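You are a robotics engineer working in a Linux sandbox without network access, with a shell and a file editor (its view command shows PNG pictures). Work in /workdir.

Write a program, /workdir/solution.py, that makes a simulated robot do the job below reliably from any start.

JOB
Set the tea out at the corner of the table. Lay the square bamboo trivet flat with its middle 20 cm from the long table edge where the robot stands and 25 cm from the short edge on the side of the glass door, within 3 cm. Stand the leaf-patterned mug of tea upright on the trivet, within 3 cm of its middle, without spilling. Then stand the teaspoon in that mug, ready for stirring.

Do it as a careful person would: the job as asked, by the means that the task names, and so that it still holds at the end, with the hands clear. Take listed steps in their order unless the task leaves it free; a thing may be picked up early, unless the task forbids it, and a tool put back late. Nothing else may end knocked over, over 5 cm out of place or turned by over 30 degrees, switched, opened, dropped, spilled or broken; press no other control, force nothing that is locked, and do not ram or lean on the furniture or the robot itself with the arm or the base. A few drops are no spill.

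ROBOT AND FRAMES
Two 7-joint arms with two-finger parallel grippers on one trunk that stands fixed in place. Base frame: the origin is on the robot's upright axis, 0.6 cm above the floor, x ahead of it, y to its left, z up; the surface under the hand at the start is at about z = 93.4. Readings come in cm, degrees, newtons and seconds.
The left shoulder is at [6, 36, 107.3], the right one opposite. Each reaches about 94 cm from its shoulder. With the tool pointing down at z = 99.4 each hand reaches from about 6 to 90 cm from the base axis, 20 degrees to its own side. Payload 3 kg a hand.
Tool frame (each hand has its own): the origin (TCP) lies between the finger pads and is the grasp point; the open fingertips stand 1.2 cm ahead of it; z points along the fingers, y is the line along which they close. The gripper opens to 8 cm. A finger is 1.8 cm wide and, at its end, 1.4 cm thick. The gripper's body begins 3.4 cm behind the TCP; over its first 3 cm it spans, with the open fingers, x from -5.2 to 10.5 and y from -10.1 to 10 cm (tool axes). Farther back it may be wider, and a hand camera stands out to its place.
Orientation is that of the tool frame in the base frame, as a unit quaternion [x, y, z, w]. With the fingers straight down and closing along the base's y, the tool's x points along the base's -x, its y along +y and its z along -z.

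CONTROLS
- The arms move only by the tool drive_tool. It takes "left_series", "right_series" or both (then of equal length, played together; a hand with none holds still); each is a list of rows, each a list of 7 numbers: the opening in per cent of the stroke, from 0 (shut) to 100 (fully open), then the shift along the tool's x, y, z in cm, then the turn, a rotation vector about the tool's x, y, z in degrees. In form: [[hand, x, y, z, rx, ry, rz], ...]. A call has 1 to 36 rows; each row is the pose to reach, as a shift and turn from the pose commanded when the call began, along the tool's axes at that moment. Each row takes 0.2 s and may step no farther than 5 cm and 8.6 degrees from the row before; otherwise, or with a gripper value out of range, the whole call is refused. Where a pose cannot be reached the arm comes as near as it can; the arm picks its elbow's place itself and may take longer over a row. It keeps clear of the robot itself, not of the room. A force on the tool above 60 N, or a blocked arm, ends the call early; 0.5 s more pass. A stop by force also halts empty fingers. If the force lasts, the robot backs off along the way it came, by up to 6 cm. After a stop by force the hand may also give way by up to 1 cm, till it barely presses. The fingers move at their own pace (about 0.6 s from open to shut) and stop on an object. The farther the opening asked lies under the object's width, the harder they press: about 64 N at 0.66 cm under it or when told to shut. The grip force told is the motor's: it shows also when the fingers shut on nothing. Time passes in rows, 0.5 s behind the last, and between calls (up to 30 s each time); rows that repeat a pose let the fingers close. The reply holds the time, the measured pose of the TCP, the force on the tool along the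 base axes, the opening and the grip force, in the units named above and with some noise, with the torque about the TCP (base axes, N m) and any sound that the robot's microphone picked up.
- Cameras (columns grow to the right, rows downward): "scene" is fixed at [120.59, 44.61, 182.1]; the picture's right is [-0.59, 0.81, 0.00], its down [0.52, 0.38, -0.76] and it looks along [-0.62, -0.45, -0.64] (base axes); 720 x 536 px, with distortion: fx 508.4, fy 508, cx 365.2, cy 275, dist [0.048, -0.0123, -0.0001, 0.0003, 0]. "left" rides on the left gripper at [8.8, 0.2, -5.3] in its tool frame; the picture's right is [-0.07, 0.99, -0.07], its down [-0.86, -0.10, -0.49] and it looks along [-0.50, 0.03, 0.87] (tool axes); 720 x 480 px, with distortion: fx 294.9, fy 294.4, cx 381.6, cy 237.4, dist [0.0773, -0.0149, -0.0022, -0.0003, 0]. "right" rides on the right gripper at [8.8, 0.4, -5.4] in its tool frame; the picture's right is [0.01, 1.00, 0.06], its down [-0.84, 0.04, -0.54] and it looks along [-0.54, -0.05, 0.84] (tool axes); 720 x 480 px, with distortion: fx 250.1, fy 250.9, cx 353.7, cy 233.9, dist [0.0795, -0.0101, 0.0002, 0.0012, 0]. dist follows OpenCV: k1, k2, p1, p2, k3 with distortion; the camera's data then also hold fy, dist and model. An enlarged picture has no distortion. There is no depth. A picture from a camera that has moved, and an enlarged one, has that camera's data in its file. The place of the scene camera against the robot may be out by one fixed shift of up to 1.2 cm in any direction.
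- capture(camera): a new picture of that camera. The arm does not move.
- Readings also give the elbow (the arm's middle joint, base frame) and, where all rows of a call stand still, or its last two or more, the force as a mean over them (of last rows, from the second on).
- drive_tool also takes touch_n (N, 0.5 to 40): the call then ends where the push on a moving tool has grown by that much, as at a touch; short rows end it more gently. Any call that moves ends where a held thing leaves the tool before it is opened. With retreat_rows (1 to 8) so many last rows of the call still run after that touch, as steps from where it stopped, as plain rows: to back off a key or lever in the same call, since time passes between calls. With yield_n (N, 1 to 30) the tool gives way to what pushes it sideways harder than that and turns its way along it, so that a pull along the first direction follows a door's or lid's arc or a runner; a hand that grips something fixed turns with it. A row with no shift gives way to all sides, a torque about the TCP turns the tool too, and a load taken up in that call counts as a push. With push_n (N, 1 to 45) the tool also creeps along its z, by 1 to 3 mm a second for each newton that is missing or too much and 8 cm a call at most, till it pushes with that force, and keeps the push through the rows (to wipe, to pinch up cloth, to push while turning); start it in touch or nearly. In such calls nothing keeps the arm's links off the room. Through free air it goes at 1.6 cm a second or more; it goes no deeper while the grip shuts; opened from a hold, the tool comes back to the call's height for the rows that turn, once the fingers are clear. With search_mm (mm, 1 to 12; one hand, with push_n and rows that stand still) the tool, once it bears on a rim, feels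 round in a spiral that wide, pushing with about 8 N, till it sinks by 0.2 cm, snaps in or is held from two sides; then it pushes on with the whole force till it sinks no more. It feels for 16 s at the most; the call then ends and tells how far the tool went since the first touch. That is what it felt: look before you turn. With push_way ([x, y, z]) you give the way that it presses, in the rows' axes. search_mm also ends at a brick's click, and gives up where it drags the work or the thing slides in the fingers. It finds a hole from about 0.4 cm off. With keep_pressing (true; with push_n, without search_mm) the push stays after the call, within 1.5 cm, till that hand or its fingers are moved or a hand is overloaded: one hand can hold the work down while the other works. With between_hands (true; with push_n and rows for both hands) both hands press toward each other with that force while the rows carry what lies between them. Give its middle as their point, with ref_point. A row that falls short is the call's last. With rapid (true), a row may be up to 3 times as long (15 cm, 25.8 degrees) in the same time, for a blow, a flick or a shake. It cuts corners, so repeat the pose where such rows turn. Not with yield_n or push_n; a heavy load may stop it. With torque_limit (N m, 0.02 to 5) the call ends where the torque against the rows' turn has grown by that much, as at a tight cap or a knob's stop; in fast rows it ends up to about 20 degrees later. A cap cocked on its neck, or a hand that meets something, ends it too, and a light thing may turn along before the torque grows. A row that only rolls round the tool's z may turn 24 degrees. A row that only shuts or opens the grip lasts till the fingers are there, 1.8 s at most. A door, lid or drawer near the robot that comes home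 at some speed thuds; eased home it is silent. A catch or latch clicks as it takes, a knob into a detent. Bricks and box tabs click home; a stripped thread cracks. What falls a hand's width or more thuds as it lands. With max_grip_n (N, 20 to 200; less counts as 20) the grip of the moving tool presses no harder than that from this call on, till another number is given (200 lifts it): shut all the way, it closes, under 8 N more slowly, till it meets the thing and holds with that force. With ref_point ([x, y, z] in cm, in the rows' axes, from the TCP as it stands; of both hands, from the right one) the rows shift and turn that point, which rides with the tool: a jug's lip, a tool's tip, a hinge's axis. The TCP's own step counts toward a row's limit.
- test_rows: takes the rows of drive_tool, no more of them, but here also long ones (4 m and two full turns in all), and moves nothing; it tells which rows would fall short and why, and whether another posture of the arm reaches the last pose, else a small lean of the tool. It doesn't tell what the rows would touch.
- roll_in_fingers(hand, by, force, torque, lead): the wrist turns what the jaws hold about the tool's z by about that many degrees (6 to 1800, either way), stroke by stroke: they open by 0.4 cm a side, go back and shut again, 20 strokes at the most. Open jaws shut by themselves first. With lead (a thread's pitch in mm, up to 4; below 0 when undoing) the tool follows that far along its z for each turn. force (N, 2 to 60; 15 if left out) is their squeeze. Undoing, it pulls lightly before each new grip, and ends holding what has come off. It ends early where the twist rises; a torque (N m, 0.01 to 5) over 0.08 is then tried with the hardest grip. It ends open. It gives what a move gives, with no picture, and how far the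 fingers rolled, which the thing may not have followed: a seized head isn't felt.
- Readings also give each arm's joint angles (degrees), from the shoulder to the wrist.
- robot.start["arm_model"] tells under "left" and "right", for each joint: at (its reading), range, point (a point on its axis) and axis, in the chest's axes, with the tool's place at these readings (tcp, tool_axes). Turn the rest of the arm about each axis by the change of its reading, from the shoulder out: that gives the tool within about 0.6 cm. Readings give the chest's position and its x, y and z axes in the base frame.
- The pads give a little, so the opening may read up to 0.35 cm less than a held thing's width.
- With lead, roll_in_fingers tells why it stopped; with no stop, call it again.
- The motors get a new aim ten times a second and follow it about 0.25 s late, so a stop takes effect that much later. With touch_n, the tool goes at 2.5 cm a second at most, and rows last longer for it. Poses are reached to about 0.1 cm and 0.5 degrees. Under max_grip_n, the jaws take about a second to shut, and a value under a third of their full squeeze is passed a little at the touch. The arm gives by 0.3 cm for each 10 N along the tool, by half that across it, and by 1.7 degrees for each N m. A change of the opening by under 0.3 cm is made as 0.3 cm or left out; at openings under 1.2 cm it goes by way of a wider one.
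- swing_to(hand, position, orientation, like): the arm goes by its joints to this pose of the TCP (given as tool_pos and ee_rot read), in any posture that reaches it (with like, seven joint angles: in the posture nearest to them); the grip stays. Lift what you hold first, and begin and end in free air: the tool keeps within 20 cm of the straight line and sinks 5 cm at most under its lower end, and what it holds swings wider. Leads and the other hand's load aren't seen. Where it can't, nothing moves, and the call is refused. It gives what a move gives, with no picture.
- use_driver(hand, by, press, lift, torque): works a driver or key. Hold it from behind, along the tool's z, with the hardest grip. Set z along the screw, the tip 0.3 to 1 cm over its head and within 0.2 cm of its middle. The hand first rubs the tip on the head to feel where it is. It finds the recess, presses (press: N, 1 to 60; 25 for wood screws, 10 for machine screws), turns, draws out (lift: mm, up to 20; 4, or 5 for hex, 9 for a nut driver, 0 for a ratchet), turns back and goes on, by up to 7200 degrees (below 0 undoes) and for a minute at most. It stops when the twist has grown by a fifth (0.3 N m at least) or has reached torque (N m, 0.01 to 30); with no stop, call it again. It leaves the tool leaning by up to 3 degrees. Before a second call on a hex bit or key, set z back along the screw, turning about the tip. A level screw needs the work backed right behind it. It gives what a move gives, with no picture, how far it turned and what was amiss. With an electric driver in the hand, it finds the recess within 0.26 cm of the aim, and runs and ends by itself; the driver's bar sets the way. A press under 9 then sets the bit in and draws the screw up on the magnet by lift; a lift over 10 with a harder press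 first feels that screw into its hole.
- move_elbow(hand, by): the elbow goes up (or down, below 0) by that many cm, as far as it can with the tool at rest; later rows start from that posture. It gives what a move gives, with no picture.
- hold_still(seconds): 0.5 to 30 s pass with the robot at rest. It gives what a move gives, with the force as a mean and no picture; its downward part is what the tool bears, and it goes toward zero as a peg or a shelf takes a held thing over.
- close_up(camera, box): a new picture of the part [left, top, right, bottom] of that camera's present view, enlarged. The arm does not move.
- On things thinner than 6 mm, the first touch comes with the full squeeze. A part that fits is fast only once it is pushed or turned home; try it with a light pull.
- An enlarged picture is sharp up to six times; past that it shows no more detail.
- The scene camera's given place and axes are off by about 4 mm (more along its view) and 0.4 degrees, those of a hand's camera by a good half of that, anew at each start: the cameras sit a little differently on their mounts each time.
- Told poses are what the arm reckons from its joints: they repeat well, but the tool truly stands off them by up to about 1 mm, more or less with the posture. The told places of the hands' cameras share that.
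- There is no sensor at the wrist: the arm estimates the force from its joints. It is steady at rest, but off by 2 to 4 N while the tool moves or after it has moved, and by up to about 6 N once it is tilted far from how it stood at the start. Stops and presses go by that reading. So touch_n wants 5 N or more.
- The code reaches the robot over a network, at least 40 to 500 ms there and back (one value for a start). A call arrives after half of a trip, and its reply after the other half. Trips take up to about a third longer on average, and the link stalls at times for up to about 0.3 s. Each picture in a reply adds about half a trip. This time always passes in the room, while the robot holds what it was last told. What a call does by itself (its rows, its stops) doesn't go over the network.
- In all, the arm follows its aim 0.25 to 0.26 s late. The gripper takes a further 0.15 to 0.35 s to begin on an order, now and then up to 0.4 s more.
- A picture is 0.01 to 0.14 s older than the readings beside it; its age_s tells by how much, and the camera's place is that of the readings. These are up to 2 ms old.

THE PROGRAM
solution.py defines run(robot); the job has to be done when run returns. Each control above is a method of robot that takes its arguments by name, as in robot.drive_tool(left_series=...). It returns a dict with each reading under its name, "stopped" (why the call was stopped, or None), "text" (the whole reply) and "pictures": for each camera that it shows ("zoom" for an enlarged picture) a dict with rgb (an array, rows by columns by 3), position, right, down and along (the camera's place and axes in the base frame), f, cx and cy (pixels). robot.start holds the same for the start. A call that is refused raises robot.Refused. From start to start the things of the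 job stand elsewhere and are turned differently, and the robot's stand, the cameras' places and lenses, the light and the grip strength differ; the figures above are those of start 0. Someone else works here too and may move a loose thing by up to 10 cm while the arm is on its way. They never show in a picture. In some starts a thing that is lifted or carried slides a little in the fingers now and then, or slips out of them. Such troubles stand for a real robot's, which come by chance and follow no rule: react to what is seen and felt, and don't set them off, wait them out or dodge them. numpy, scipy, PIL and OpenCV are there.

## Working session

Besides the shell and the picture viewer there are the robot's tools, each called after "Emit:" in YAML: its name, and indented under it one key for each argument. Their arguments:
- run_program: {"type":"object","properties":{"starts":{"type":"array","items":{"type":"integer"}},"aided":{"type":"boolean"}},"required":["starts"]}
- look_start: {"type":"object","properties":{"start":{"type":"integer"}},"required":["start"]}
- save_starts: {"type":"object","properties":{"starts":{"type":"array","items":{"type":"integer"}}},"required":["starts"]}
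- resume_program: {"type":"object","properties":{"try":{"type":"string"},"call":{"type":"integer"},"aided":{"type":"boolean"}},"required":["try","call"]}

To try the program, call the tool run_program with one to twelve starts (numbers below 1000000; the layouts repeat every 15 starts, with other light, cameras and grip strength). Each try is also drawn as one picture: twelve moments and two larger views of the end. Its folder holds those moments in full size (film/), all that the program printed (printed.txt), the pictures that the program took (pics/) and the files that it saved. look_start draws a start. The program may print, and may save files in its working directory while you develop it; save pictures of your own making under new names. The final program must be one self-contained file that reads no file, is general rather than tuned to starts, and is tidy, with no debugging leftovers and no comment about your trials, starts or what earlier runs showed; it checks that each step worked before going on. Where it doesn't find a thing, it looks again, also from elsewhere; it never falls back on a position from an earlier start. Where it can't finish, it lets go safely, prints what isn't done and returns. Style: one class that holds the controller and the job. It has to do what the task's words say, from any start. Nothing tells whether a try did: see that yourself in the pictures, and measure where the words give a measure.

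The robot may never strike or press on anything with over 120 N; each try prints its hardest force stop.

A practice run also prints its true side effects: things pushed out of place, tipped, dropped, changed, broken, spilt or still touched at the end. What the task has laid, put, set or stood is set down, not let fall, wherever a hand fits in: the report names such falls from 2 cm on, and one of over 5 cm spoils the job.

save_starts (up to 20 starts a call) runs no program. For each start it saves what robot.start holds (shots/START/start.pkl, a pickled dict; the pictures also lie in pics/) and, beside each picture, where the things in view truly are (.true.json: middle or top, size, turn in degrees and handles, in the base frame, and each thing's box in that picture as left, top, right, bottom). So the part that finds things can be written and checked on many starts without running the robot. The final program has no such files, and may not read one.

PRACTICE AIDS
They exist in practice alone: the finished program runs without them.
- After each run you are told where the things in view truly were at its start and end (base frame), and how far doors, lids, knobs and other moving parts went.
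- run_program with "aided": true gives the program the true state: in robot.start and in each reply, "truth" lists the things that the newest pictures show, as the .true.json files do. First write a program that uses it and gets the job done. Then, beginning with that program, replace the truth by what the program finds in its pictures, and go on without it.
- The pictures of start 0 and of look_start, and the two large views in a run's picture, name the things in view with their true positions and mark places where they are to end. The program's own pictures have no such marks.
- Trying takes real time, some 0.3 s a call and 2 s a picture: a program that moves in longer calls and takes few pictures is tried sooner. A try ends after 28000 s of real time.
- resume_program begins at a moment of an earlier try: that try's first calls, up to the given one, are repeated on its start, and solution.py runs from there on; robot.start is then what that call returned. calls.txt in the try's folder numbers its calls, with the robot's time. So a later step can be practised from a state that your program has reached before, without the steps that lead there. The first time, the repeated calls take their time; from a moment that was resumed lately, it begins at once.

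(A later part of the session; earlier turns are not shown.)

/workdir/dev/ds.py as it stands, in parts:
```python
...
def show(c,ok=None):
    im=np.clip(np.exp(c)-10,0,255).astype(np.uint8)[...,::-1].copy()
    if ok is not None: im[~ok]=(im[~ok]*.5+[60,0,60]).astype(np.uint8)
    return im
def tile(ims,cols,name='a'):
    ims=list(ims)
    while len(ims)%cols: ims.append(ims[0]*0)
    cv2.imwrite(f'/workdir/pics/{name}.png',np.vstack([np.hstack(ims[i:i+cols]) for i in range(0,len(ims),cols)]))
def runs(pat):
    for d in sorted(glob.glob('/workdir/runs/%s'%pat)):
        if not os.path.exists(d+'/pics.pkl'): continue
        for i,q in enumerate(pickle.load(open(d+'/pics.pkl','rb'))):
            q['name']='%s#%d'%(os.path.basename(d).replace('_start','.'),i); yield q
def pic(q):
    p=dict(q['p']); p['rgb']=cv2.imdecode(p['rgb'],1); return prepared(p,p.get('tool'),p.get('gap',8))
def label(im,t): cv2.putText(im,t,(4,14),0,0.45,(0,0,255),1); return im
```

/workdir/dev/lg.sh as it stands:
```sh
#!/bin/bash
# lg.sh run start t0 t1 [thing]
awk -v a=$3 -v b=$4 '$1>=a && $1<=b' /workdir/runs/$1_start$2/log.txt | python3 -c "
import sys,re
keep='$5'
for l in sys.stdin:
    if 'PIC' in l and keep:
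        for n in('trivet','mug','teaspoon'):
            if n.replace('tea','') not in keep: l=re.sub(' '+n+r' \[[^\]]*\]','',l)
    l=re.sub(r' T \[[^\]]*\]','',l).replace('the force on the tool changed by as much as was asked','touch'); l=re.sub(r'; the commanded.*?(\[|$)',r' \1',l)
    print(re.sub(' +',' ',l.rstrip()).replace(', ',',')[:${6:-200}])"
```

```bash
cd /workdir && sed -n 1,420p src/d_job.py
```

```text
class TeaSetter:
    """Drives the two arms and does the job."""

    def __init__(self, robot):
        self.robot = robot
        self.state = robot.start
        self.aim = {hand: self.measured(hand) for hand in HANDS}
        self.opening = dict.fromkeys(HANDS, STROKE)
        self.table = ROUGH_TABLE_HEIGHT
        self.corner = None  # x, y, bearing of the short edge
        self.trivet = None  # x, y, angle
        self.mug = None  # x, y, height of the foot, scale, bearing of the handle
        self.spoon = None  # x, y, bearing of the bowl
        self.clutter = np.empty((0, 2))

    # Moving

    def measured(self, hand):
        heading, pitch, roll = Rotation.from_quat(self.state[f"{hand}_ee_rot"]).as_euler("ZYX", degrees=True)
        place = np.array(self.state[f"{hand}_tool_pos"], float)
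        return tool_pose(hand, place, place[2], heading, -pitch) + [0, 0, 0, 0, 0, wrap(roll - 180)]

    def gap(self, hand):
        return self.state[f"{hand}_finger_gap"]

    def holds(self, hand):
        return self.opening[hand] == 0 and self.gap(hand) > 0.2

    def series(self, hand, poses):
        """Poses as the rows of a call."""
        back = attitude(self.aim[hand]).inv()
        rows, turn = [], np.zeros(3)
        for pose in poses:
            short = (back * attitude(pose)).as_rotvec(degrees=True)
            long = short - 360 * unit(short)
            turn = short if np.linalg.norm(short - turn) <= np.linalg.norm(long - turn) else long
            shift = back.apply(pose[:3] - self.aim[hand][:3])
            rows.append([100 * self.opening[hand] / STROKE, *shift.tolist(), *turn.tolist()])
        return {f"{hand}_series": rows}

    def drive(self, hand, poses, **options):
        """One call; true unless it was stopped or fell short."""
        self.state = self.robot.drive_tool(**self.series(hand, poses), **options)
        error = self.measured(hand) - poses[-1]
        error[3] = wrap(error[3])
        miss = max(np.abs(error[:3]).max(), np.abs(error[3:]).max() / 3.5)
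        self.aim[hand] = poses[-1] + error * (1.0 if self.state["stopped"] or miss > 0.35 else 0.4)
        return not self.state["stopped"] and miss < 1.5

    def move(self, hand, *poses, speed=22.0, turn_speed=36.0, **options):
        """Go through poses in straight lines; true if the hand got to the last."""
        for call in timed(np.array([self.aim[hand], *poses]), speed, turn_speed):
            lead_in = subdivide([self.aim[hand], call[0]], 4.0, 7.0)[1:-1]
            if not self.drive(hand, np.r_[lead_in, call], **options):
                return False
        return True

    def set_fingers(self, hand, opening):
        self.opening[hand] = opening
        self.drive(hand, [self.aim[hand]] * 3)

    def let_go(self, hand):
        self.set_fingers(hand, 2.6)
        self.move(hand, drawn_in(hand, raised(self.aim[hand], 6)), speed=8.0)

    def feel(self, hand, pose):
        """Go gently toward a pose; true if the hand was stopped twice at the same place on the way."""
        stop = np.full(3, np.inf)
        for _ in range(5):
            if self.move(hand, pose, speed=1.8, touch_n=TOUCH_FORCE):
                return False
            if np.linalg.norm(self.aim[hand][:3] - stop) < 0.2:
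                break
            stop = self.aim[hand][:3]
        return True

    def aloft(self, hand, pose):
        return drawn_in(hand, raised(pose, max(0, self.table + TRAVEL_HEIGHT - pose[2])))

    def arch(self, hand, pose):
        """The way to a pose over everything on the table."""
        high = subdivide([self.aloft(hand, self.aim[hand]), self.aloft(hand, pose)], 20.0, 25.0)
        return [*(drawn_in(hand, step) for step in high), pose]

    def fly(self, hand, pose):
        """Go to a pose over everything on the table; true if the hand got there."""
        return any(self.move(hand, *self.arch(hand, pose)) for _ in range(2))

    def park(self, hand):
        pose = own_side(hand, PARKED)
        if np.abs(self.aim[hand] - pose).max() < 2 or self.fly(hand, pose):
            return
        if self.aim[hand][2] < self.table + TRAVEL_HEIGHT - 2:
            raise RuntimeError(f"the {hand} hand cannot get clear of the table")
        self.state = self.robot.swing_to(hand=hand, position=pose[:3].tolist(),
                                         orientation=attitude(pose).as_quat().tolist(),
                                         like=list(self.robot.start[f"{hand}_joint angles"]))
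        self.aim[hand] = self.measured(hand)

    def travel(self, hand, pose, opening):
        """Bring an empty hand to a pose or near it, with the other one out of the way; true if it got there."""
        pose = drawn_in(hand, pose)
        self.park(other(hand))
        self.opening[hand] = opening
        if self.fly(hand, pose):
            return True
        self.park(hand)
        return self.fly(hand, pose)

    def spares_mug(self, hand, poses, margin=1.5):
        surface = mug_surface(self.mug)
        return all(arm_gap(hand, pose, surface) > margin for pose in poses)

    def can_stoop(self, hand, pose, spare=0.0):
        """Whether a hand can come down to a pose beside the mug."""
        top = self.aloft(hand, pose)
        return (in_reach(hand, pose, spare) and in_reach(hand, top)
                and self.spares_mug(hand, np.linspace(pose, top, 5)[:3], 1.5 + spare / 2))

    def can_follow(self, hand, poses):
        """Ask the robot whether the hand can go to the first pose and on through the others."""
        self.park(other(hand))
        poses = np.asarray(poses)[np.unique(np.linspace(0, len(poses) - 1, 14).round().astype(int))]
        path = subdivide([self.aim[hand], *self.arch(hand, poses[0]), *poses[1:]], 100.0, 75.0)[1:]
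        try:
            return "fall short" not in self.robot.test_rows(**self.series(hand, path))["text"]
        except self.robot.Refused:
            return False

    # Looking

    def picture(self, camera):
        picture = self.robot.capture(camera=camera)["pictures"][camera]
        if camera not in HANDS:
            return prepared(picture)
        return prepared(picture, self.measured(camera), self.gap(camera))

    def inland(self, points):
        """How far points lie inside the table's two edges."""
        return turned(points[..., :2] - self.corner[:2], -self.corner[2]).min(-1)

    def on_table(self, points):
        """Which points are on the table and about within reach."""
        away = np.minimum(*(distance(points, SHOULDER[hand]) for hand in HANDS))
        return (self.inland(points) > 0.5) & (away < 102)

    def off_trivet(self, points):
        """How far points lie outside the trivet."""
        local = turned(np.asarray(points)[..., :2] - self.trivet[:2], -self.trivet[2])
        return np.linalg.norm(np.maximum(np.abs(local) - TRIVET_SIDE / 2, 0), axis=-1)

    def goal(self):
        return self.corner[:2] + turned([FROM_LONG_EDGE, FROM_SHORT_EDGE], self.corner[2])

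    def without(self, picture, *things, margin=1.2):
        """The picture with some of the job's things covered."""
        solids = []
        if "trivet" in things:
            outline = trivet_outline(self.trivet[2]) * (1 + margin / 6)
            solids.append(at_height(outline + self.trivet[:2], self.table))
        if "mug" in things and self.mug is not None:
            solids += [mug_hull(self.mug, margin), handle_hull(self.mug, margin)]
        if "spoon" in things:
            solids.append(at_height(spoon_outline(self.spoon, margin), self.table))
        return covered(picture, solids)

    def spot_corner(self, pictures):
        """Each spot method notes its best sighting and tells whether there was one."""
        found = [(find_corner(picture, self.table, (50, 0)), picture) for picture in pictures]
        found = [(distance(corner, picture["position"]), corner) for corner, picture in found
                 if corner is not None]
        if found:
            self.corner = min(found, key=lambda item: item[0])[1]
        return bool(found)

    def spot_trivet(self, pictures, near=WORK_MIDDLE, reach=WORK_RADIUS):
        pictures = [self.without(picture, "mug", margin=0.3) for picture in pictures]
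        score, trivet = find_trivet(pictures, self.table, near, reach, self.on_table)
        if score > SURE["trivet"]:
            self.trivet = trivet
        return score > SURE["trivet"]

    def spot_mug(self, pictures, near=WORK_MIDDLE, reach=WORK_RADIUS):
        foot = self.table + TRIVET_HEIGHT * (reach < WORK_RADIUS and self.off_trivet(near) < MUG_RADIUS / 2)
        score, (x, y, scale) = find_mug(pictures, foot, near, reach, self.on_table)
        if score > SURE["mug"]:
            self.mug = np.array([x, y, foot, scale, 0.0])
            self.mug[4] = find_handle(pictures, self.mug)
        return score > SURE["mug"]

    def spot_spoon(self, pictures, near=WORK_MIDDLE, reach=WORK_RADIUS):
        pictures = [self.without(picture, "trivet", "mug") for picture in pictures]
        score, spoon = find_spoon(pictures, self.table, near, reach, self.on_table)
        if score > SURE["spoon"]:
            self.spoon = spoon
        return score > SURE["spoon"]

    def overview(self, poses):
        """Pictures by both hands' cameras from each of some high poses."""
        pictures = []
        for hand in sorted(HANDS, key=lambda hand: own_side(hand, self.aim[hand])[1]):
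            self.opening[hand] = STROKE
            for pose in poses:
                self.fly(hand, own_side(hand, pose))
                pictures.append(self.picture(hand))
        return pictures

    def survey(self):
        """Find the table and all that is on it, from further viewpoints if need be."""
        pictures = []
        for poses in OVERVIEWS:
            pictures += self.overview(poses)
            if all(spot(pictures) for spot in (self.spot_corner, self.spot_trivet, self.spot_mug, self.spot_spoon)):
                break
        else:
            raise RuntimeError("the table's corner, the trivet, the mug and the spoon were not all found")
        bare = [self.without(picture, "trivet", "mug", "spoon") for picture in pictures]
        self.clutter = find_clutter(bare, self.table, WORK_MIDDLE, self.on_table)
        self.touch_table()
        self.spot_corner(pictures)

    def touch_table(self):
        """Take the table's height with the fingertips at a bare place."""
        places = level_grid(self.goal(), 20, 2.0).reshape(-1, 2)
        room = np.min([self.inland(places), clearance(places, self.clutter) + 6, distance(places, self.mug) - 14,
                       distance(places, self.trivet) - 8, distance(places, self.spoon) - 4], axis=0)
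        for place in places[np.argsort(-room)[:40]]:
            hand = nearest_hands(place)[0]
            pose = tool_pose(hand, place, self.table + FINGERTIP, 180, 0)
            if (self.can_stoop(hand, pose, 2.0) and self.travel(hand, raised(pose, 4), 1.0)
                    and self.feel(hand, raised(pose, -4))):
                self.table = self.aim[hand][2] - FINGERTIP
                return
        raise RuntimeError("the table's top was not felt")

    def close_views(self, thing):
        """Pictures of a thing's place from close by, first by the nearer hand and then by the other."""
        height, span = CLOSE_VIEW[thing]
        target = at_height(getattr(self, thing), self.table + height)
        for hand in nearest_hands(target):
            pose = view_pose(hand, target, span, self.table + TRAVEL_HEIGHT)
            if pose is not None and self.travel(hand, pose, STROKE):
                yield self.picture(hand)

    def inspect(self, thing):
        """Look at a thing from close by; if it is not there, search the table for it."""
        spot = getattr(self, f"spot_{thing}")
        searches = iter(OVERVIEWS)
        for _ in range(6):
            expected = getattr(self, thing)
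            if any(spot([picture], expected, 14) for picture in self.close_views(thing)):
                if distance(getattr(self, thing), expected) < 4:
                    return
            elif not any(spot(self.overview(poses) + [self.picture("scene")]) for poses in searches):
                break
        raise RuntimeError(f"the {thing} was not found")

    def still_there(self, thing, hand):
        """A look from where the hand is; true if the thing has kept its place."""
        before = getattr(self, thing)
        seen = getattr(self, f"spot_{thing}")([self.picture(hand)], before, 12)
        return seen and distance(getattr(self, thing), before) < 1.5

    def at_hand(self, hand, find, place, height):
        """Whether a thing at the fingers, of which only a part shows, fits best at its expected place."""
        return distance(find([self.picture(hand)], height, place, 10, self.on_table)[1], place) < 2.0

    # The trivet

    def trivet_route(self, spoon_cost):
        """The trivet's way round the mug and other things, and round the spoon if that is worth its cost."""
        def cost_at(points):
            def lacking(obstacle, margin):
                return np.maximum(TRIVET_SIDE / 2 + margin - clearance(points, obstacle, self.trivet[2]), 0)

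            return (1 + np.maximum(10 - self.inland(points), 0) ** 3 + 2 * lacking(self.clutter, 1.5) ** 2
                    + 5 * lacking(mug_surface(self.mug), 5.0) ** 2
                    + spoon_cost * np.minimum(lacking(spoon_outline(self.spoon), 3.5), 1))

        return cheapest_route(self.trivet[:2], self.goal(), cost_at)

    def sweeps(self, route, obstacle):
        """Whether the trivet would close in on an obstacle and touch it, or nearly."""
        gaps = clearance(route, obstacle, self.trivet[2]) - TRIVET_SIDE / 2
        return gaps.min() < min(1.5, max(gaps[0] - 0.2, 0))

    def plan_slide(self, route):
        """The hand and the poses that take the trivet farthest along its route."""
        options = []
        for hand in nearest_hands(route[len(route) // 2]):
            for pitch, swing in [(0, 0), (0, 45), (0, -45), (0, 90), (0, -90), (25, 0), (-15, 0)]:
                heading = bearing(SHOULDER[hand][:2] - route[0]) + swing
                first = tool_pose(hand, route[0], self.table + TRIVET_HEIGHT + tip_drop(pitch), heading, pitch)
                poses = list(takewhile(lambda pose: self.can_stoop(hand, pose, 1.0),
                                       (np.r_[place, first[2:]] for place in route)))
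                if len(poses) >= min(len(route), 5):
                    options.append((len(poses) * (0.5 if pitch else 1), hand, poses))
        for _, hand, poses in sorted(options, key=lambda option: -option[0]):
            if self.can_follow(hand, poses):
                return hand, np.array(poses)
        raise RuntimeError("no hand can get at the trivet")

    def slide_trivet(self, route, force):
        """Press on the trivet with open fingers and draw it along."""
        hand, poses = self.plan_slide(route)
        if not (self.travel(hand, raised(poses[0], 14), STROKE) and self.still_there("trivet", hand)):
            return
        self.move(hand, raised(poses[0], 2))
        if (self.feel(hand, raised(poses[0], -0.6)) and abs(self.aim[hand][2] - poses[0, 2]) < 0.5
                and self.at_hand(hand, find_trivet, self.trivet, self.table)):
            poses[:, 2] = self.aim[hand][2]
            down = attitude(poses[0]).inv().apply([0, 0, -1]).tolist()
            self.drive(hand, [self.aim[hand]] * 3, push_n=force, push_way=down)
            self.move(hand, *poses, speed=8.0, push_n=force, push_way=down)
            self.trivet[:2] += self.aim[hand][:2] - poses[0, :2]
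        self.move(hand, raised(self.aim[hand], 4), speed=8.0)

    def lay_trivet(self):
        for attempt in range(14):
            self.inspect("trivet")
            if distance(self.trivet, self.goal()) < 1.0:
                return
            route = self.trivet_route(spoon_cost=1.0)
            if self.sweeps(route, mug_surface(self.mug)):
                self.shift_mug(route)
            elif self.sweeps(route, spoon_outline(self.spoon)):
                self.shift_spoon(self.trivet_route(spoon_cost=0.0))
            else:
                self.slide_trivet(route, force=min(12 + 2 * attempt, 25))
        raise RuntimeError("the trivet did not get to its place")

    # The mug

    def rim_grip(self, hand, heading, side, pitch):
        """The pose that pinches the mug's wall at the left or right of a heading."""
        scale = self.mug[3]
        place = self.mug[:2] + (MUG_RADIUS - MUG_WALL / 2) * scale * direction(heading + 90 * side)
        z = self.mug[2] + MUG_HEIGHT * scale - RIM_DEPTH + tip_drop(pitch)
        return tool_pose(hand, place, z, heading, pitch)

    def mug_route(self, target):
        def cost_at(points):
            return (1 + 0.2 * np.maximum(12 - self.inland(points), 0) ** 2
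                    + np.maximum(MUG_RADIUS + 4 - clearance(points, spoon_outline(self.spoon)), 0) ** 2
                    + 0.2 * np.maximum(MUG_RADIUS + 2 - clearance(points, self.clutter), 0) ** 2)

        return cheapest_route(self.mug[:2], target, cost_at)

    def carrying(self, grip, route, turn):
        """Poses that would take the mug along a route at the table's level, while it turns evenly."""
        height = grip[2] - self.mug[2] + self.table
        angles = np.linspace(0, turn, len(route))
        return np.array([[*(place + turned(grip[:2] - self.mug[:2], angle)), height, grip[3] + angle, *grip[4:]]
                         for place, angle in zip(route, angles)])

    def plan_carry(self, route):
        """The plainest grip on the rim, and the turn on the way, with which a hand gets through, or None."""
        options = product(nearest_hands(route[len(route) // 2]), range(-90, 91, 15), (1, -1),
                          (0, -10, -20, -30, -40, 15), (0, 30, -30, 60, -60, 90, -90))
        for hand, swing, side, pitch, turn in sorted(options, key=lambda o: abs(o[1]) + 6 * abs(o[3]) + abs(o[4])):
            heading = bearing(SHOULDER[hand][:2] - self.mug[:2]) + swing
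            if abs(wrap(heading + 90 * side - self.mug[4])) < 50:
                continue
            grip = self.rim_grip(hand, heading, side, pitch)
            if not (in_reach(hand, grip, 0.5) and self.spares_mug(hand, [grip], 0.8)):
                continue
            poses = raised(self.carrying(grip, route, turn), 1)
            poses = [grip, *poses[::4], poses[-1], self.aloft(hand, poses[-1])]
            if all(in_reach(hand, pose) for pose in poses) and self.can_follow(hand, poses):
                return hand, (heading, side, pitch), turn
        return None

    def bear_mug(self, hand, grip, route, turn):
        """Take the pinched mug along a route, leg by leg and just clear; stop if it slides in the fingers."""
        standing, poses = self.picture(hand), self.carrying(grip, route, turn)
        crossing = ndimage.binary_dilation(self.off_trivet(route) < MUG_RADIUS + 0.5)
        cuts = np.flatnonzero(np.diff(np.where(crossing, -1, np.arange(len(route)) // 18))) + 1
        sag = 0.2
        for leg in np.split(np.arange(len(route)), cuts):
            level = poses[0, 2] + CARRY_HEIGHT + TRIVET_HEIGHT * crossing[leg[0]]
            for _ in range(5):
                self.move(hand, raised(self.aim[hand], level + sag - self.aim[hand][2]), speed=3.0)
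                sunk = find_sag(standing, self.picture(hand), self.mug, grip[:3])
                if not self.holds(hand) or sunk is None or sunk[0] > 0.45 or sunk[1] > 2.0:
                    return
                sag = max(sag, sunk[1])
                if self.measured(hand)[2] > level + sag - 0.2:
                    break
            if not self.move(hand, *raised(poses[leg], level + sag - poses[0, 2]), speed=7.0, turn_speed=20.0):
                return

    def carry_mug(self, target):
        """Take the mug by its rim toward a place, as far as one grip allows, and set it down."""
        route = self.mug_route(target)
        stops = [stop for stop in range(len(route) - 1, 5, -8) if self.off_trivet(route[stop]) > MUG_RADIUS + 2]
        for stop in [len(route) - 1, *stops]:
            plan = self.plan_carry(route[:stop + 1])
            if plan is not None:
                break
        else:
            raise RuntimeError("no hand can get at the mug")
        hand, hold, turn = plan
        if not (self.travel(hand, raised(self.rim_grip(hand, *hold), 11), 3.0) and self.still_there("mug", hand)):
            return
        grip = self.rim_grip(hand, *hold)
        self.move(hand, raised(grip, RIM_DEPTH + 2))
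        if not self.feel(hand, grip):
            self.set_fingers(hand, 0.0)
            if self.holds(hand) and self.gap(hand) < 0.85:
                self.bear_mug(hand, grip, self.mug_route(route[stop]), turn)
                now = self.aim[hand]
                self.mug[:2] = now[:2] + turned(self.mug[:2] - grip[:2], now[3] - grip[3])
                if self.holds(hand):
                    self.feel(hand, raised(now, grip[2] - now[2] - TRIVET_HEIGHT - 0.5))
        self.let_go(hand)

    def shift_mug(self, lane):
        """Stand the mug on the table, clear of a lane."""
        self.inspect("mug")
        places = level_grid(self.mug, 36, 2.0).reshape(-1, 2)
```

```bash
cd /workdir && sed -n 421,900p src/d_job.py
```

```text
        away = np.minimum(*(distance(places, SHOULDER[hand]) for hand in HANDS))
        free = ((self.inland(places) > 8) & (away > 35) & (away < 72) & (clearance(places, self.clutter) > 7)
                & (clearance(places, lane) > TRIVET_RADIUS + 10) & (distance(places, self.spoon) > 14)
                & (self.off_trivet(places) > MUG_RADIUS + 3))
        if not free.any():
            raise RuntimeError("there is no room to stand the mug aside")
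        self.carry_mug(min(places[free], key=lambda place: distance(place, self.mug)))
        self.inspect("mug")

    def stand_mug(self):
        """Get the mug onto the trivet; a trivet that has been pushed off its place is first put right."""
        for _ in range(12):
            self.inspect("mug")
            if self.off_trivet(self.mug) < MUG_RADIUS + 1:
                self.inspect("trivet")
            if distance(self.trivet, self.goal()) > 2.0:
                self.lay_trivet()
            elif distance(self.mug, self.trivet) < 1.8:
                return
            elif distance(self.spoon, self.trivet) < 20:
                self.shift_spoon(self.trivet[None, :2])
            else:
                self.carry_mug(self.trivet[:2])
        raise RuntimeError("the mug did not get onto the trivet")

    # The spoon

    def spoon_grip(self, hand, spoon, along, twist, pitch):
        """The pose that pinches a lying spoon's handle by its edges, with the fingertips on the table."""
        place = spoon[:2] + along * direction(spoon[2])
        return tool_pose(hand, place, self.table - 0.1 + tip_drop(pitch), spoon[2] + twist, pitch)

    def pick_spoon(self, hand, hold):
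        """Pinch the spoon and lift it a little; gives the pose of the pinch, or None."""
        angle, opening = self.spoon[2], 3.4 + 3.3 * abs(direction(hold[1])[1])
        if not (self.travel(hand, raised(self.spoon_grip(hand, self.spoon, *hold), 9), opening)
                and self.still_there("spoon", hand) and abs(wrap(self.spoon[2] - angle)) < 12):
            return None
        grip = self.spoon_grip(hand, self.spoon, *hold)
        self.move(hand, raised(grip, 2))
        self.feel(hand, grip)
        if self.aim[hand][2] < grip[2] + 0.5:
            self.set_fingers(hand, 0.0)
            grip = self.aim[hand]
            self.picture(hand)
            if self.holds(hand) and self.gap(hand) < 1.4 and self.move(hand, raised(grip, SPOON_LIFT), speed=5.0):
                return grip
        self.let_go(hand)
        return None

    def handy(self, hand, spoon):
        """Whether a hand could take a spoon that lay so by its end and raise it, with reach to spare."""
        grip = self.spoon_grip(hand, spoon, *END_HOLD)
        return self.can_stoop(hand, grip, 6.0) and all(in_reach(hand, pose, 5.0) for pose in self.dipping(grip, 0)[:-3])

    def plan_shift(self, lane):
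        """A hand, its hold and a free place from which the spoon can later be taken by its end."""
        goal = self.goal()
        places = level_grid(WORK_MIDDLE, WORK_RADIUS, 3.0).reshape(-1, 2)
        places = places[(self.inland(places) > 13) & (clearance(places, self.clutter) > SPOON_HALF + 2)
                        & (clearance(places, lane) > TRIVET_RADIUS + SPOON_HALF + 4)
                        & (clearance(places, np.linspace(self.mug[:2], goal)) > 13) & (distance(places, goal) > 24)]
        spoons = [np.array([*place, self.spoon[2] + turn]) for place in places for turn in range(-180, 180, 20)]
        spoons.sort(key=lambda spoon: distance(spoon, self.spoon) + abs(spoon[2] - self.spoon[2]) / 10)
        spoons = list(islice((spoon for spoon in spoons if any(self.handy(hand, spoon) for hand in HANDS)), 300))
        holds = product((-2.0, 0.0, -4.5), (0, 25, -25, 50, -50, 180, 155, 205, 130, 230), (0, 15, -14, 25, 35))
        for hold in sorted(holds, key=lambda h: abs(h[0] + 2) * 5 + abs(wrap(2 * h[1])) + abs(h[2])):
            for hand in nearest_hands(self.spoon):
                grip = self.spoon_grip(hand, self.spoon, *hold)
                if not self.can_stoop(hand, grip):
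                    continue
                straight = (hold[0], 180 * round(hold[1] / 180), hold[2])
                drops = ((spoon, self.spoon_grip(hand, spoon, *straight)) for spoon in spoons)
                for spoon, drop in islice((item for item in drops if self.can_stoop(hand, item[1], 2.0)), 3):
                    if self.can_follow(hand, [grip]) and self.can_follow(hand, [drop]):
                        return hand, hold, spoon, drop
        return None

    def shift_spoon(self, lane):
        """Lay the spoon clear of a lane, turned so that a hand can take it by its end."""
        self.inspect("spoon")
        plan = self.plan_shift(lane)
        if plan is None:
            access = np.linspace(self.spoon[:2], SHOULDER[nearest_hands(self.spoon)[0]][:2])
            if clearance(self.mug, access) > 19:
                raise RuntimeError("no hand can get at the spoon")
            self.shift_mug(access)
            self.shift_spoon(lane)
            return
        hand, hold, spoon, drop = plan
        grip = self.pick_spoon(hand, hold)
        if grip is not None:
            way = [drawn_in(hand, raised(pose, SPOON_LIFT)) for pose in subdivide([grip, drop], 2.0, 10.0)]
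            if self.spares_mug(hand, way, 2.0) and distance(way, self.mug).min() > 19:
                self.move(hand, *way, speed=15.0)
            if self.holds(hand) and np.abs(self.aim[hand] - way[-1]).max() > 2:
                self.move(hand, *self.arch(hand, way[-1]), speed=15.0)
            self.spoon = spoon + [*(self.aim[hand] - drop)[:2], 0]
            if self.holds(hand):
                self.feel(hand, raised(self.aim[hand], grip[2] - self.aim[hand][2]))
            self.let_go(hand)
        self.inspect("spoon")

    def dipping(self, grip, turn):
        """Poses that raise a spoon on its tip, lift it over the mug's rim and lower it to the mug's floor."""
        held = np.array([SPOON_HALF - SPOON_GRIP, 0.9 - tip_drop(SPOON_GRIP_PITCH)])
        tip, heading = grip[:2] + held[0] * direction(grip[3]), grip[3] + turn

        def pose(place, z, share=1.0):
            angle = grip[3] + share * turn
            ahead, up = turned(held, -share * SPOON_STEEPNESS)
            return np.array([*(place - ahead * direction(angle)), z - up, angle,
                             SPOON_GRIP_PITCH - share * SPOON_STEEPNESS, 0.0])

        over = self.mug[2] + MUG_HEIGHT * self.mug[3] + 2.0
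        return ([pose(tip, self.table + 2.4 + 1.5 * share, share) for share in np.linspace(0, 1, 7)]
                + [pose(tip, over + 1)]
                + [pose(self.mug[:2] + off * direction(heading), z)
                   for off, z in [(0.4, over), (0.8, self.mug[2] + 6), (1.5, self.mug[2] + MUG_FLOOR)]])

    def plan_dip(self):
        """A hand that can take the spoon by its end as it lies, and its turn on the way to the mug, or None."""
        for hand in nearest_hands(self.spoon):
            grip = self.spoon_grip(hand, self.spoon, *END_HOLD)
            if not (self.can_stoop(hand, grip) and self.can_follow(hand, [grip])):
                continue
            for turn in sorted(range(-180, 180, 15), key=abs):
                poses = self.dipping(grip, turn)
                if (all(in_reach(hand, pose) for pose in poses) and in_reach(hand, poses[-3], 3.0)
                        and self.spares_mug(hand, poses, 1.2) and self.can_follow(hand, [grip, *poses])):
                    return hand, turn
        return None

    def dip_spoon(self, hand, turn):
        """Take the spoon to the mug and stand it in, or lay it back if it would miss; true if it may be in."""
        grip = self.pick_spoon(hand, END_HOLD)
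        if grip is None:
            return False
        *way, inside, down = self.dipping(grip, turn)
        if (self.at_hand(hand, find_spoon, self.spoon, self.table + SPOON_LIFT)
                and self.move(hand, *way, speed=12.0, turn_speed=25.0) and not self.feel(hand, inside)
                and self.at_hand(hand, find_mug, self.mug, self.mug[2])):
            self.feel(hand, down)
        elif self.holds(hand):
            passed = np.linalg.norm((way - self.aim[hand]) * [1, 1, 1, 0.2, 0.2, 0], axis=1).argmin()
            if self.move(hand, *way[passed::-1], speed=12.0, turn_speed=25.0):
                self.feel(hand, grip)
        self.spoon[:2] = self.aim[hand][:2]
        self.let_go(hand)
        return distance(self.spoon, self.mug) < 12

    def spoon_stands(self):
        self.inspect("mug")
        return any(find_standing_spoon(view, self.mug) > SURE["standing spoon"] for view in self.close_views("mug"))

    def stand_spoon(self):
        for _ in range(12):
            if distance(self.mug, self.trivet) > 2.5:
                self.stand_mug()
            self.inspect("spoon")
            plan = self.plan_dip()
            if plan is None:
                self.shift_spoon(self.trivet[None, :2])
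            elif self.dip_spoon(*plan) and self.spoon_stands():
                return
        raise RuntimeError("the spoon did not get into the mug")

    # The whole job

    def check_places(self):
        self.inspect("trivet")
        if distance(self.trivet, self.goal()) > 3 or distance(self.mug, self.trivet) > 3:
            raise RuntimeError("the trivet or the mug has left its place")

    def withdraw(self):
        """Set down whatever is still held and take the hands away."""
        for hand in sorted(HANDS, key=lambda hand: self.aim[hand][2]):
            if self.holds(hand):
                self.feel(hand, raised(self.aim[hand], self.table - self.aim[hand][2]))
                self.let_go(hand)
            self.opening[hand] = STROKE
            self.park(hand)

    def attempt(self, steps):
        """Do steps in their order; if one fails, say what is left undone."""
        for number, step in enumerate(steps.values()):
            try:
                step()
            except (RuntimeError, self.robot.Refused) as trouble:
                print(f"Not done: {', '.join(list(steps)[number:])} ({trouble}).")
                return

    def run(self):
        self.attempt({"finding the things": self.survey,
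                      "laying the trivet": self.lay_trivet,
                      "standing the mug on it": self.stand_mug,
                      "standing the spoon in the mug": self.stand_spoon,
                      "confirming that all is in place": self.check_places})
        self.attempt({"taking the hands away": self.withdraw})


def run(robot):
    TeaSetter(robot).run()
```

```bash
cd /workdir && cat dev/v6.py && cat dev/ds.py && cat dev/logwrap.py && cat dev/sub.py && cat dev/ev.py && ls
```

```text
from ds import *
ims=[]
for s in(39,45,46,48,49,50,35):
  for q in runs('020_start%d'%s):
    if q['who'][-1]=='at_hand' and q['who'][-2]=='dip_spoon':
        p=pic(q); v=q['belief']['spoon']
        g=turned(level_grid((0,0),12,.08),v[2]+180)+v[:2]; c,ok=sample(p,at_height(g,q['table']+2.2)); f=standing_out(c,.08)*ok
        ims.append(label(cv2.resize(np.vstack([show(c,ok),cv2.cvtColor((f*255).astype(np.uint8),cv2.COLOR_GRAY2BGR)]),(200,400)),q['name'])); break
tile(ims,7)
import pickle,glob,os,cv2,numpy as np,time,sys
for f in sorted(glob.glob('/workdir/src/[ab]_*.py')): exec(compile(open(f).read(),f,'exec'))
STARTS=sorted(int(os.path.basename(f)[:-4]) for f in glob.glob('/workdir/data/*.pkl'))
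def truthof(T):
    m=T['leaf-patterned mug']; co=T["table's near right corner top"]; a=co['yaw']+90
    return dict(z=co['top'][2],mug=np.array(m['centre'][:2])+1.72*direction(m['yaw']),handle=m['yaw']+180,trivet=np.array(T['bamboo trivet']['centre'][:2]),tyaw=T['bamboo trivet']['yaw'],
      spoon=np.array(T['teaspoon']['centre'][:2]),syaw=T['teaspoon']['yaw'],goal=np.array(co['top'][:2])+6*direction(a)-5*direction(a+90),a=a,napkin=np.array(T['paper napkin']['corners']) if 'paper napkin' in T else None)
def load(s):
    out,T=pickle.load(open(f'/workdir/data/{s}.pkl','rb')); V={}
    for tag,cam,p in out:
        p['rgb']=cv2.imdecode(p['rgb'],1)
        V[tag if tag in('mug','spoon','trivet') else tag+'_'+cam]=prepared(p,p.get('tool'),p.get('gap',8))
    return V,truthof(T)
def show(c,ok=None):
    im=np.clip(np.exp(c)-10,0,255).astype(np.uint8)[...,::-1].copy()
    if ok is not None: im[~ok]=(im[~ok]*.5+[60,0,60]).astype(np.uint8)
    return im
def tile(ims,cols,name='a'):
    ims=list(ims)
    while len(ims)%cols: ims.append(ims[0]*0)
    cv2.imwrite(f'/workdir/pics/{name}.png',np.vstack([np.hstack(ims[i:i+cols]) for i in range(0,len(ims),cols)]))
def runs(pat):
    for d in sorted(glob.glob('/workdir/runs/%s'%pat)):
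        if not os.path.exists(d+'/pics.pkl'): continue
        for i,q in enumerate(pickle.load(open(d+'/pics.pkl','rb'))):
            q['name']='%s#%d'%(os.path.basename(d).replace('_start','.'),i); yield q
def pic(q):
    p=dict(q['p']); p['rgb']=cv2.imdecode(p['rgb'],1); return prepared(p,p.get('tool'),p.get('gap',8))
def label(im,t): cv2.putText(im,t,(4,14),0,0.45,(0,0,255),1); return im


# ---- development logging (not part of the final file)
import pickle as _pk, time as _time, traceback as _tb
np.set_printoptions(precision=2, suppress=True, linewidth=200)
_LOG=open('log.txt','w'); _PICS=[]; _ARM=[]; _J=[None]
def _log(*a): print('%6.1f'%(_J[0].state['clock'] if _J[0] else 0),*a,file=_LOG,flush=True)
def _f(x):
    if isinstance(x,np.ndarray): return str(x.ravel()) if x.size<9 else 'arr%s'%(x.shape,)
    if isinstance(x,(list,tuple)): return '('+', '.join(_f(y) for y in x[:6])+')'
    if isinstance(x,dict): return 'pic'
    if isinstance(x,(float,np.floating)): return '%.2f'%x
    return str(x)[:30]
def _truth(r):
    T={}
    for t in r.get('truth') or []:
        if 'centre' not in t or 'yaw' not in t: continue
        c=np.array(t['centre'],float); n=t['name'].split()[-1]
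        if n=='mug': c[:2]+=1.72*direction(t['yaw']+2)
        if n in('mug','trivet','teaspoon'): T[n]=np.r_[c,t['yaw'],t['tilt'],t['foot_top_z']]
    return T
class _Robot:
    def __init__(s,r): s.r=r; s.start=r.start; s.Refused=r.Refused; s.n=0
    def __getattr__(s,name):
        def call(**kw):
            r=getattr(s.r,name)(**kw); s.n+=1; j=_J[0]
            if name in('capture','close_up'):
                T=_truth(r); cam=kw['camera']; p=dict(list(r['pictures'].values())[0]); p['rgb']=cv2.imencode('.png',p['rgb'])[1]
                if cam in HANDS: p['tool']=j.measured(cam); p['gap']=j.gap(cam)
                who=['end']+[f.name for f in _tb.extract_stack() if f.name in dir(TeaSetter) and f.name not in('run','picture','attempt')]
                _PICS.append(dict(cam=cam,p=p,T=T,who=who,table=j.table,tools={h:j.measured(h) for h in HANDS},gaps={h:j.gap(h) for h in HANDS},belief={k:np.copy(getattr(j,k)) for k in('corner','trivet','mug','spoon','clutter')}))
                _log('  #%d PIC%d'%(s.n,len(_PICS)-1),cam,who[-1],' '.join('%s %s'%(k,v.round(1).tolist()) for k,v in T.items()))
            elif name=='test_rows':
                if 'fall short' in r['text']: _log('  #%d test'%s.n,r['text'][:200])
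            else:
                h=kw.get('hand') or ('left' if 'left_series' in kw else 'right')
                T=_truth(r); s.T=T; held=''
                if 0.2<r[h+'_finger_gap']<0.95 and r[h+'_grasp_force']>8 and T:
                    tp=np.array(r[h+'_tool_pos']); n=min((k for k in T if k!='trivet'),key=lambda k:abs(np.linalg.norm(T[k][:3]-tp)-4),default=None)
                    if n: held='HELD %s %s tilt %d foot %.1f'%(n,Rotation.from_quat(r[h+'_ee_rot']).inv().apply(T[n][:3]-tp).round(1),T[n][4],T[n][5]-j.table)
                _ARM.append((s.n,h,r[h+'_tool_pos'],r[h+'_ee_rot'],r[h+'_elbow'],r[h+'_joint angles'],j.table,np.copy(j.mug)))
                if 'out of reach' in r['text']: held+=' J%s'%r[h+'_joint angles']
                _log('    #%d'%s.n,name[:5],h[0],r[h+'_tool_pos'],'F',r[h+'_force'],'T',r[h+'_wrist_torque'],'gap',r[h+'_finger_gap'],r[h+'_grasp_force'],held,[k for k in kw if 'series' not in k] or '',('STOP '+r['stopped'][:110]) if r['stopped'] else '',
                  [l for l in r['text'].split('\n') if not l.startswith(('left_','right_','chest','clock','stopped')) and 'joints allow' not in l] or '')
            return r
        return call
def _wrap(name,f,method):
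    def g(*a,**k):
        r=f(*a,**k); _log(name,_f(a[1:]) if method else '','->',_f(r)); return r
    return g
for _n in('find_trivet','find_mug','find_spoon','find_handle','find_corner','find_held_spoon','find_sag','find_standing_spoon'):
    if _n in globals(): globals()[_n]=_wrap(_n,globals()[_n],False)
for _n in dir(TeaSetter):
    if _n.startswith(('plan_','still_','pick_','dip_','shift_','lay_','stand_','carry_','slide_','touch_','survey','feel','check_','bear_','lined_','at_hand')): setattr(TeaSetter,_n,_wrap(_n,getattr(TeaSetter,_n),True))
def run(robot):
    j=_J[0]=TeaSetter(_Robot(robot))
    try:
        j.run()
    except Exception:
        _log(_tb.format_exc()); print(_tb.format_exc()[-70:])
    _log('table',j.table,'goal',j.goal())
    j.picture('scene')
    _pk.dump(_PICS,open('pics.pkl','wb')); _pk.dump(_ARM,open('arm.pkl','wb'))
def sub(p,*pairs):
    s=open('/workdir/'+p).read()
    for a,b in pairs:
        assert s.count(a)==1,(s.count(a),a)
        s=s.replace(a,b)
    open('/workdir/'+p,'w').write(s)
def between(p,a,b,new):
    s=open('/workdir/'+p).read(); i=s.index(a); k=s.index(b,i)
    open('/workdir/'+p,'w').write(s[:i]+new+s[k:])
import sys,re,glob,os
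# short event list per run
for d in sorted(glob.glob('/workdir/runs/%s_start*'%sys.argv[1]),key=lambda d:int(d.split('start')[-1])):
    if len(sys.argv)>2 and d.split('start')[-1] not in sys.argv[2:]: continue
    out=[]
    for l in open(d+'/log.txt'):
        l=re.sub(r"\['stops so far[^\]]*\]",'',l)
        m=re.match(r'\s*([\d.]+) (\w+) (.*)-> (.*)',l)
        if m:
            n,a,r=m[2],m[3],m[4]
            if n in('slide_trivet','carry_mug','shift_spoon','shift_mug'): out.append(n)
            elif n=='still_there' and r=='False': out.append('MOVED%s@%s'%(a.split(',')[0],m[1]))
            elif n=='pick_spoon' and r=='None': out.append('MISS@'+m[1])
            elif n=='dip_spoon': out.append('dip:'+r)
            elif n.startswith(('check_','at_hand')) and r=='False': out.append(n.upper()+'@'+m[1])
        elif 'STOP' in l and 'as much as was asked' not in l: out.append('['+l.split()[0]+' '+l.split('STOP')[1][30:62]+']')
        elif re.search(r"\[['\"][^\]]* [^\]]* [^\]]* [^\]]*['\"]\]\s*$",l): out.append('{'+l.split()[0]+' '+l[l.rindex('['):][:70].strip()+'}')
        elif l.startswith(('RuntimeError','Refused','ValueError','TypeError','IndexError')): out.append(l.strip())
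    print(d.split('start')[-1],' '.join(out))
__pycache__
build.sh
data
dev
dump.py
mos.py
pics
runs
shots
solution.py
src
start0
```

```bash
cd /workdir && dev/lg.sh 020 45 0 1000 teaspoon 220 | grep -n -B12 -A8 "at_hand" | sed -n 1,140p | cut -c1-230 | tail -70
```

```text
240- 242.2 #154 drive l [36.05,48.0,128.06] F [-1.5,1.7,1.1] gap 8.0 0.0
--
244- 249.7 plan_dip () -> (right,0)
245- 249.7 #159 drive r [51.86,1.34,103.69] F [-1.2,1.4,2.9] gap 3.37 0.1
246- 252.6 #160 PIC47 right still_there teaspoon [49.7,-2.7,94.1,-118.0,18.0,93.0,95.3]
247- 252.6 find_spoon -> (0.70,[ 49.44 -2.69 238.96])
248- 252.6 still_there (spoon,right) -> True
249- 252.6 #161 drive r [52.02,1.54,96.69] F [0.1,-0.3,2.5] gap 3.37 0.1
250- 254.5 #162 drive r [51.97,1.5,94.92] F [-1.2,-0.3,6.4] gap 3.37 0.2 ['touch_n']
251- 256.6 feel (right,[ 51.97 1.51 94.81 238.96 35. 0. ]) -> False
252- 256.6 #163 drive r [51.97,1.54,94.91] F [-1.6,0.1,5.8] gap 0.72 48.0 HELD teaspoon [ 3.5 -0.3 3.4] tilt 18 foot -0.4
253- 258.2 #164 PIC48 right pick_spoon teaspoon [49.7,-2.7,94.1,-117.0,18.0,93.0,95.3]
254- 258.2 #165 drive r [51.98,1.46,96.32] F [-0.5,0.2,1.1] gap 0.16 48.2
255- 259.7 pick_spoon (right,(-4.90,0,35.00)) -> [ 51.97 1.52 94.88 238.82 35.03 0.06]
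256: 259.7 #166 PIC49 right at_hand teaspoon [49.7,-2.7,96.0,-113.0,91.0,93.7,98.2]
257- 259.7 find_spoon -> (0.22,[ 44.81 -5.32 327.49])
258: 259.7 at_hand (right,<function _wrap.<locals>.g at ,[ 49.44 -2.69 238.96],94.91) -> False
259- 259.7 #167 drive r [51.98,1.46,96.3] F [-0.6,0.1,1.2] gap 2.56 0.0
260- 262.2 #168 drive r [52.01,1.45,102.3] F [0.7,0.3,0.6] gap 2.56 0.1
261- 264.0 dip_spoon (right,0) -> False
262- 264.0 #169 drive r [36.11,-48.09,127.96] F [1.0,0.3,2.3] gap 2.56 0.1
263- 267.9 #170 drive l [57.22,-2.4,113.33] F [0.0,1.9,0.1] gap 8.0 0.0
264- 271.7 #171 PIC50 left close_views teaspoon [51.9,-3.7,94.1,-107.0,13.0,93.1,95.2]
265- 271.7 find_spoon -> (0.72,[ 51.6 -3.7 254.36])
266- 271.7 #172 drive l [35.95,48.02,128.07] F [-1.1,1.4,1.2] gap 8.0 0.1
--
270- 279.3 plan_dip () -> (right,0)
271- 279.3 #177 drive r [52.89,0.58,103.75] F [0.4,-0.2,2.5] gap 3.44 0.0
272- 282.6 #178 PIC52 right still_there teaspoon [51.9,-3.7,94.1,-107.0,13.0,93.1,95.2]
273- 282.6 find_spoon -> (0.69,[ 51.76 -3.96 255.57])
274- 282.6 still_there (spoon,right) -> True
275- 282.6 #179 drive r [52.99,0.78,96.81] F [-0.6,1.9,3.0] gap 3.44 0.0
276- 284.5 #180 drive r [52.98,0.79,94.91] F [0.0,1.7,5.7] gap 3.43 0.2 ['touch_n']
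277- 286.7 feel (right,[ 52.98 0.78 94.81 255.57 35. 0. ]) -> False
278- 286.7 #181 drive r [52.98,0.83,94.91] F [0.0,3.1,6.6] gap 0.7 47.7 HELD teaspoon [3.4 0. 3.3] tilt 12 foot -0.3
279- 288.4 #182 PIC53 right pick_spoon teaspoon [51.8,-3.7,94.1,-106.0,12.0,93.1,95.2]
280- 288.4 #183 drive r [53.0,0.79,96.31] F [0.8,2.5,1.4] gap 0.7 48.0 HELD teaspoon [3.3 0.1 3.3] tilt 12 foot 1.1
281- 290.0 pick_spoon (right,(-4.90,0,35.00)) -> [ 52.98 0.8 94.87 255.72 35.01 0.01]
282: 290.0 #184 PIC54 right at_hand teaspoon [51.8,-3.7,95.5,-106.0,12.0,94.5,96.6]
283- 290.0 find_spoon -> (0.36,[ 47.23 -6.33 326.18])
284: 290.0 at_hand (right,<function _wrap.<locals>.g at ,[ 51.76 -3.96 255.57],94.91) -> False
285- 290.0 #185 drive r [52.97,0.78,96.4] F [1.2,2.3,1.1] gap 0.7 47.6 HELD teaspoon [3.4 0. 3.4] tilt 12 foot 1.2
286- 291.6 #186 drive r [52.97,0.78,94.91] F [-1.1,0.8,5.9] gap 0.7 48.0 HELD teaspoon [3.3 0. 3.3] tilt 12 foot -0.3 ['touch_n']
287- 293.6 feel (right,[ 52.98 0.8 94.87 255.72 35.01 0.01]) -> False
288- 293.6 #187 drive r [53.02,0.79,94.91] F [0.5,0.7,6.6] gap 2.58 0.1
289- 295.0 #188 drive r [52.95,0.81,100.85] F [-1.8,2.4,-0.2] gap 2.6 0.1
290- 296.8 dip_spoon (right,0) -> False
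291- 296.8 #189 drive r [35.84,-48.08,127.77] F [-0.8,1.3,0.5] gap 2.6 0.1
292- 300.9 #190 drive l [55.54,-1.0,113.3] F [-0.4,1.1,0.1] gap 8.0 0.1
--
299- 312.4 plan_dip () -> (right,0)
300- 312.4 #197 drive r [52.73,0.65,103.81] F [0.4,2.8,3.1] gap 3.35 0.1
301- 315.8 #198 PIC57 right still_there teaspoon [51.8,-3.7,94.1,-106.0,13.0,93.1,95.2]
302- 315.8 find_spoon -> (0.69,[ 51.64 -4.09 256.63])
303- 315.8 still_there (spoon,right) -> True
304- 315.8 #199 drive r [52.73,0.66,96.73] F [0.7,2.6,0.7] gap 3.35 0.1
305- 317.7 #200 drive r [52.73,0.69,94.91] F [-1.4,2.2,5.9] gap 3.35 0.0 ['touch_n']
306- 319.9 feel (right,[ 52.77 0.67 94.81 256.63 35. 0. ]) -> False
307- 319.9 #201 drive r [52.73,0.73,94.92] F [0.3,3.3,5.5] gap 0.7 47.9 HELD teaspoon [3.3 0. 3.3] tilt 12 foot -0.3
308- 321.6 #202 PIC58 right pick_spoon teaspoon [51.7,-3.7,94.1,-105.0,12.0,93.1,95.2]
309- 321.6 #203 drive r [52.75,0.66,96.36] F [-0.8,0.9,-0.6] gap 0.7 48.0 HELD teaspoon [3.3 0. 3.3] tilt 12 foot 1.1
310- 323.2 pick_spoon (right,(-4.90,0,35.00)) -> [ 52.75 0.7 94.88 256.68 35.03 0.04]
311: 323.2 #204 PIC59 right at_hand teaspoon [51.7,-3.8,95.6,-105.0,12.0,94.5,96.6]
312- 323.2 find_spoon -> (0.36,[ 47.25 -6.47 326.13])
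313: 323.2 at_hand (right,<function _wrap.<locals>.g at ,[ 51.64 -4.09 256.63],94.91) -> False
314- 323.2 #205 drive r [52.76,0.65,96.33] F [-0.6,1.1,-0.4] gap 0.7 47.7 HELD teaspoon [3.3 0. 3.3] tilt 12 foot 1.1
315- 324.8 #206 drive r [52.72,0.75,94.92] F [3.1,1.0,4.8] gap 0.7 48.3 HELD teaspoon [3.3 0. 3.3] tilt 12 foot -0.3 ['touch_n']
316- 326.8 feel (right,[ 52.75 0.7 94.88 256.68 35.03 0.04]) -> False
317- 326.8 #207 drive r [52.77,0.76,94.91] F [4.0,1.6,4.9] gap 2.57 0.2
318- 328.4 #208 drive r [52.72,0.73,100.92] F [-0.3,2.3,-0.9] gap 2.59 0.0
```

```bash
cd /workdir/dev && cat > v7.py <<'E'
from ds import *
ims=[]
for s in(39,46,49):
  Q=list(runs('020_start%d'%s))
  for i,q in enumerate(Q):
    if q['who'][-1]=='at_hand' and q['who'][-2]=='dip_spoon':
        for qq in Q[i-1:i+1]:
            p=pic(qq); ims.append(label(cv2.resize(show(p['log'],p['usable']>0),(540,360)),qq['name']))
        break
tile(ims,2)
E
python3 v7.py
```

```text
(no output)
```

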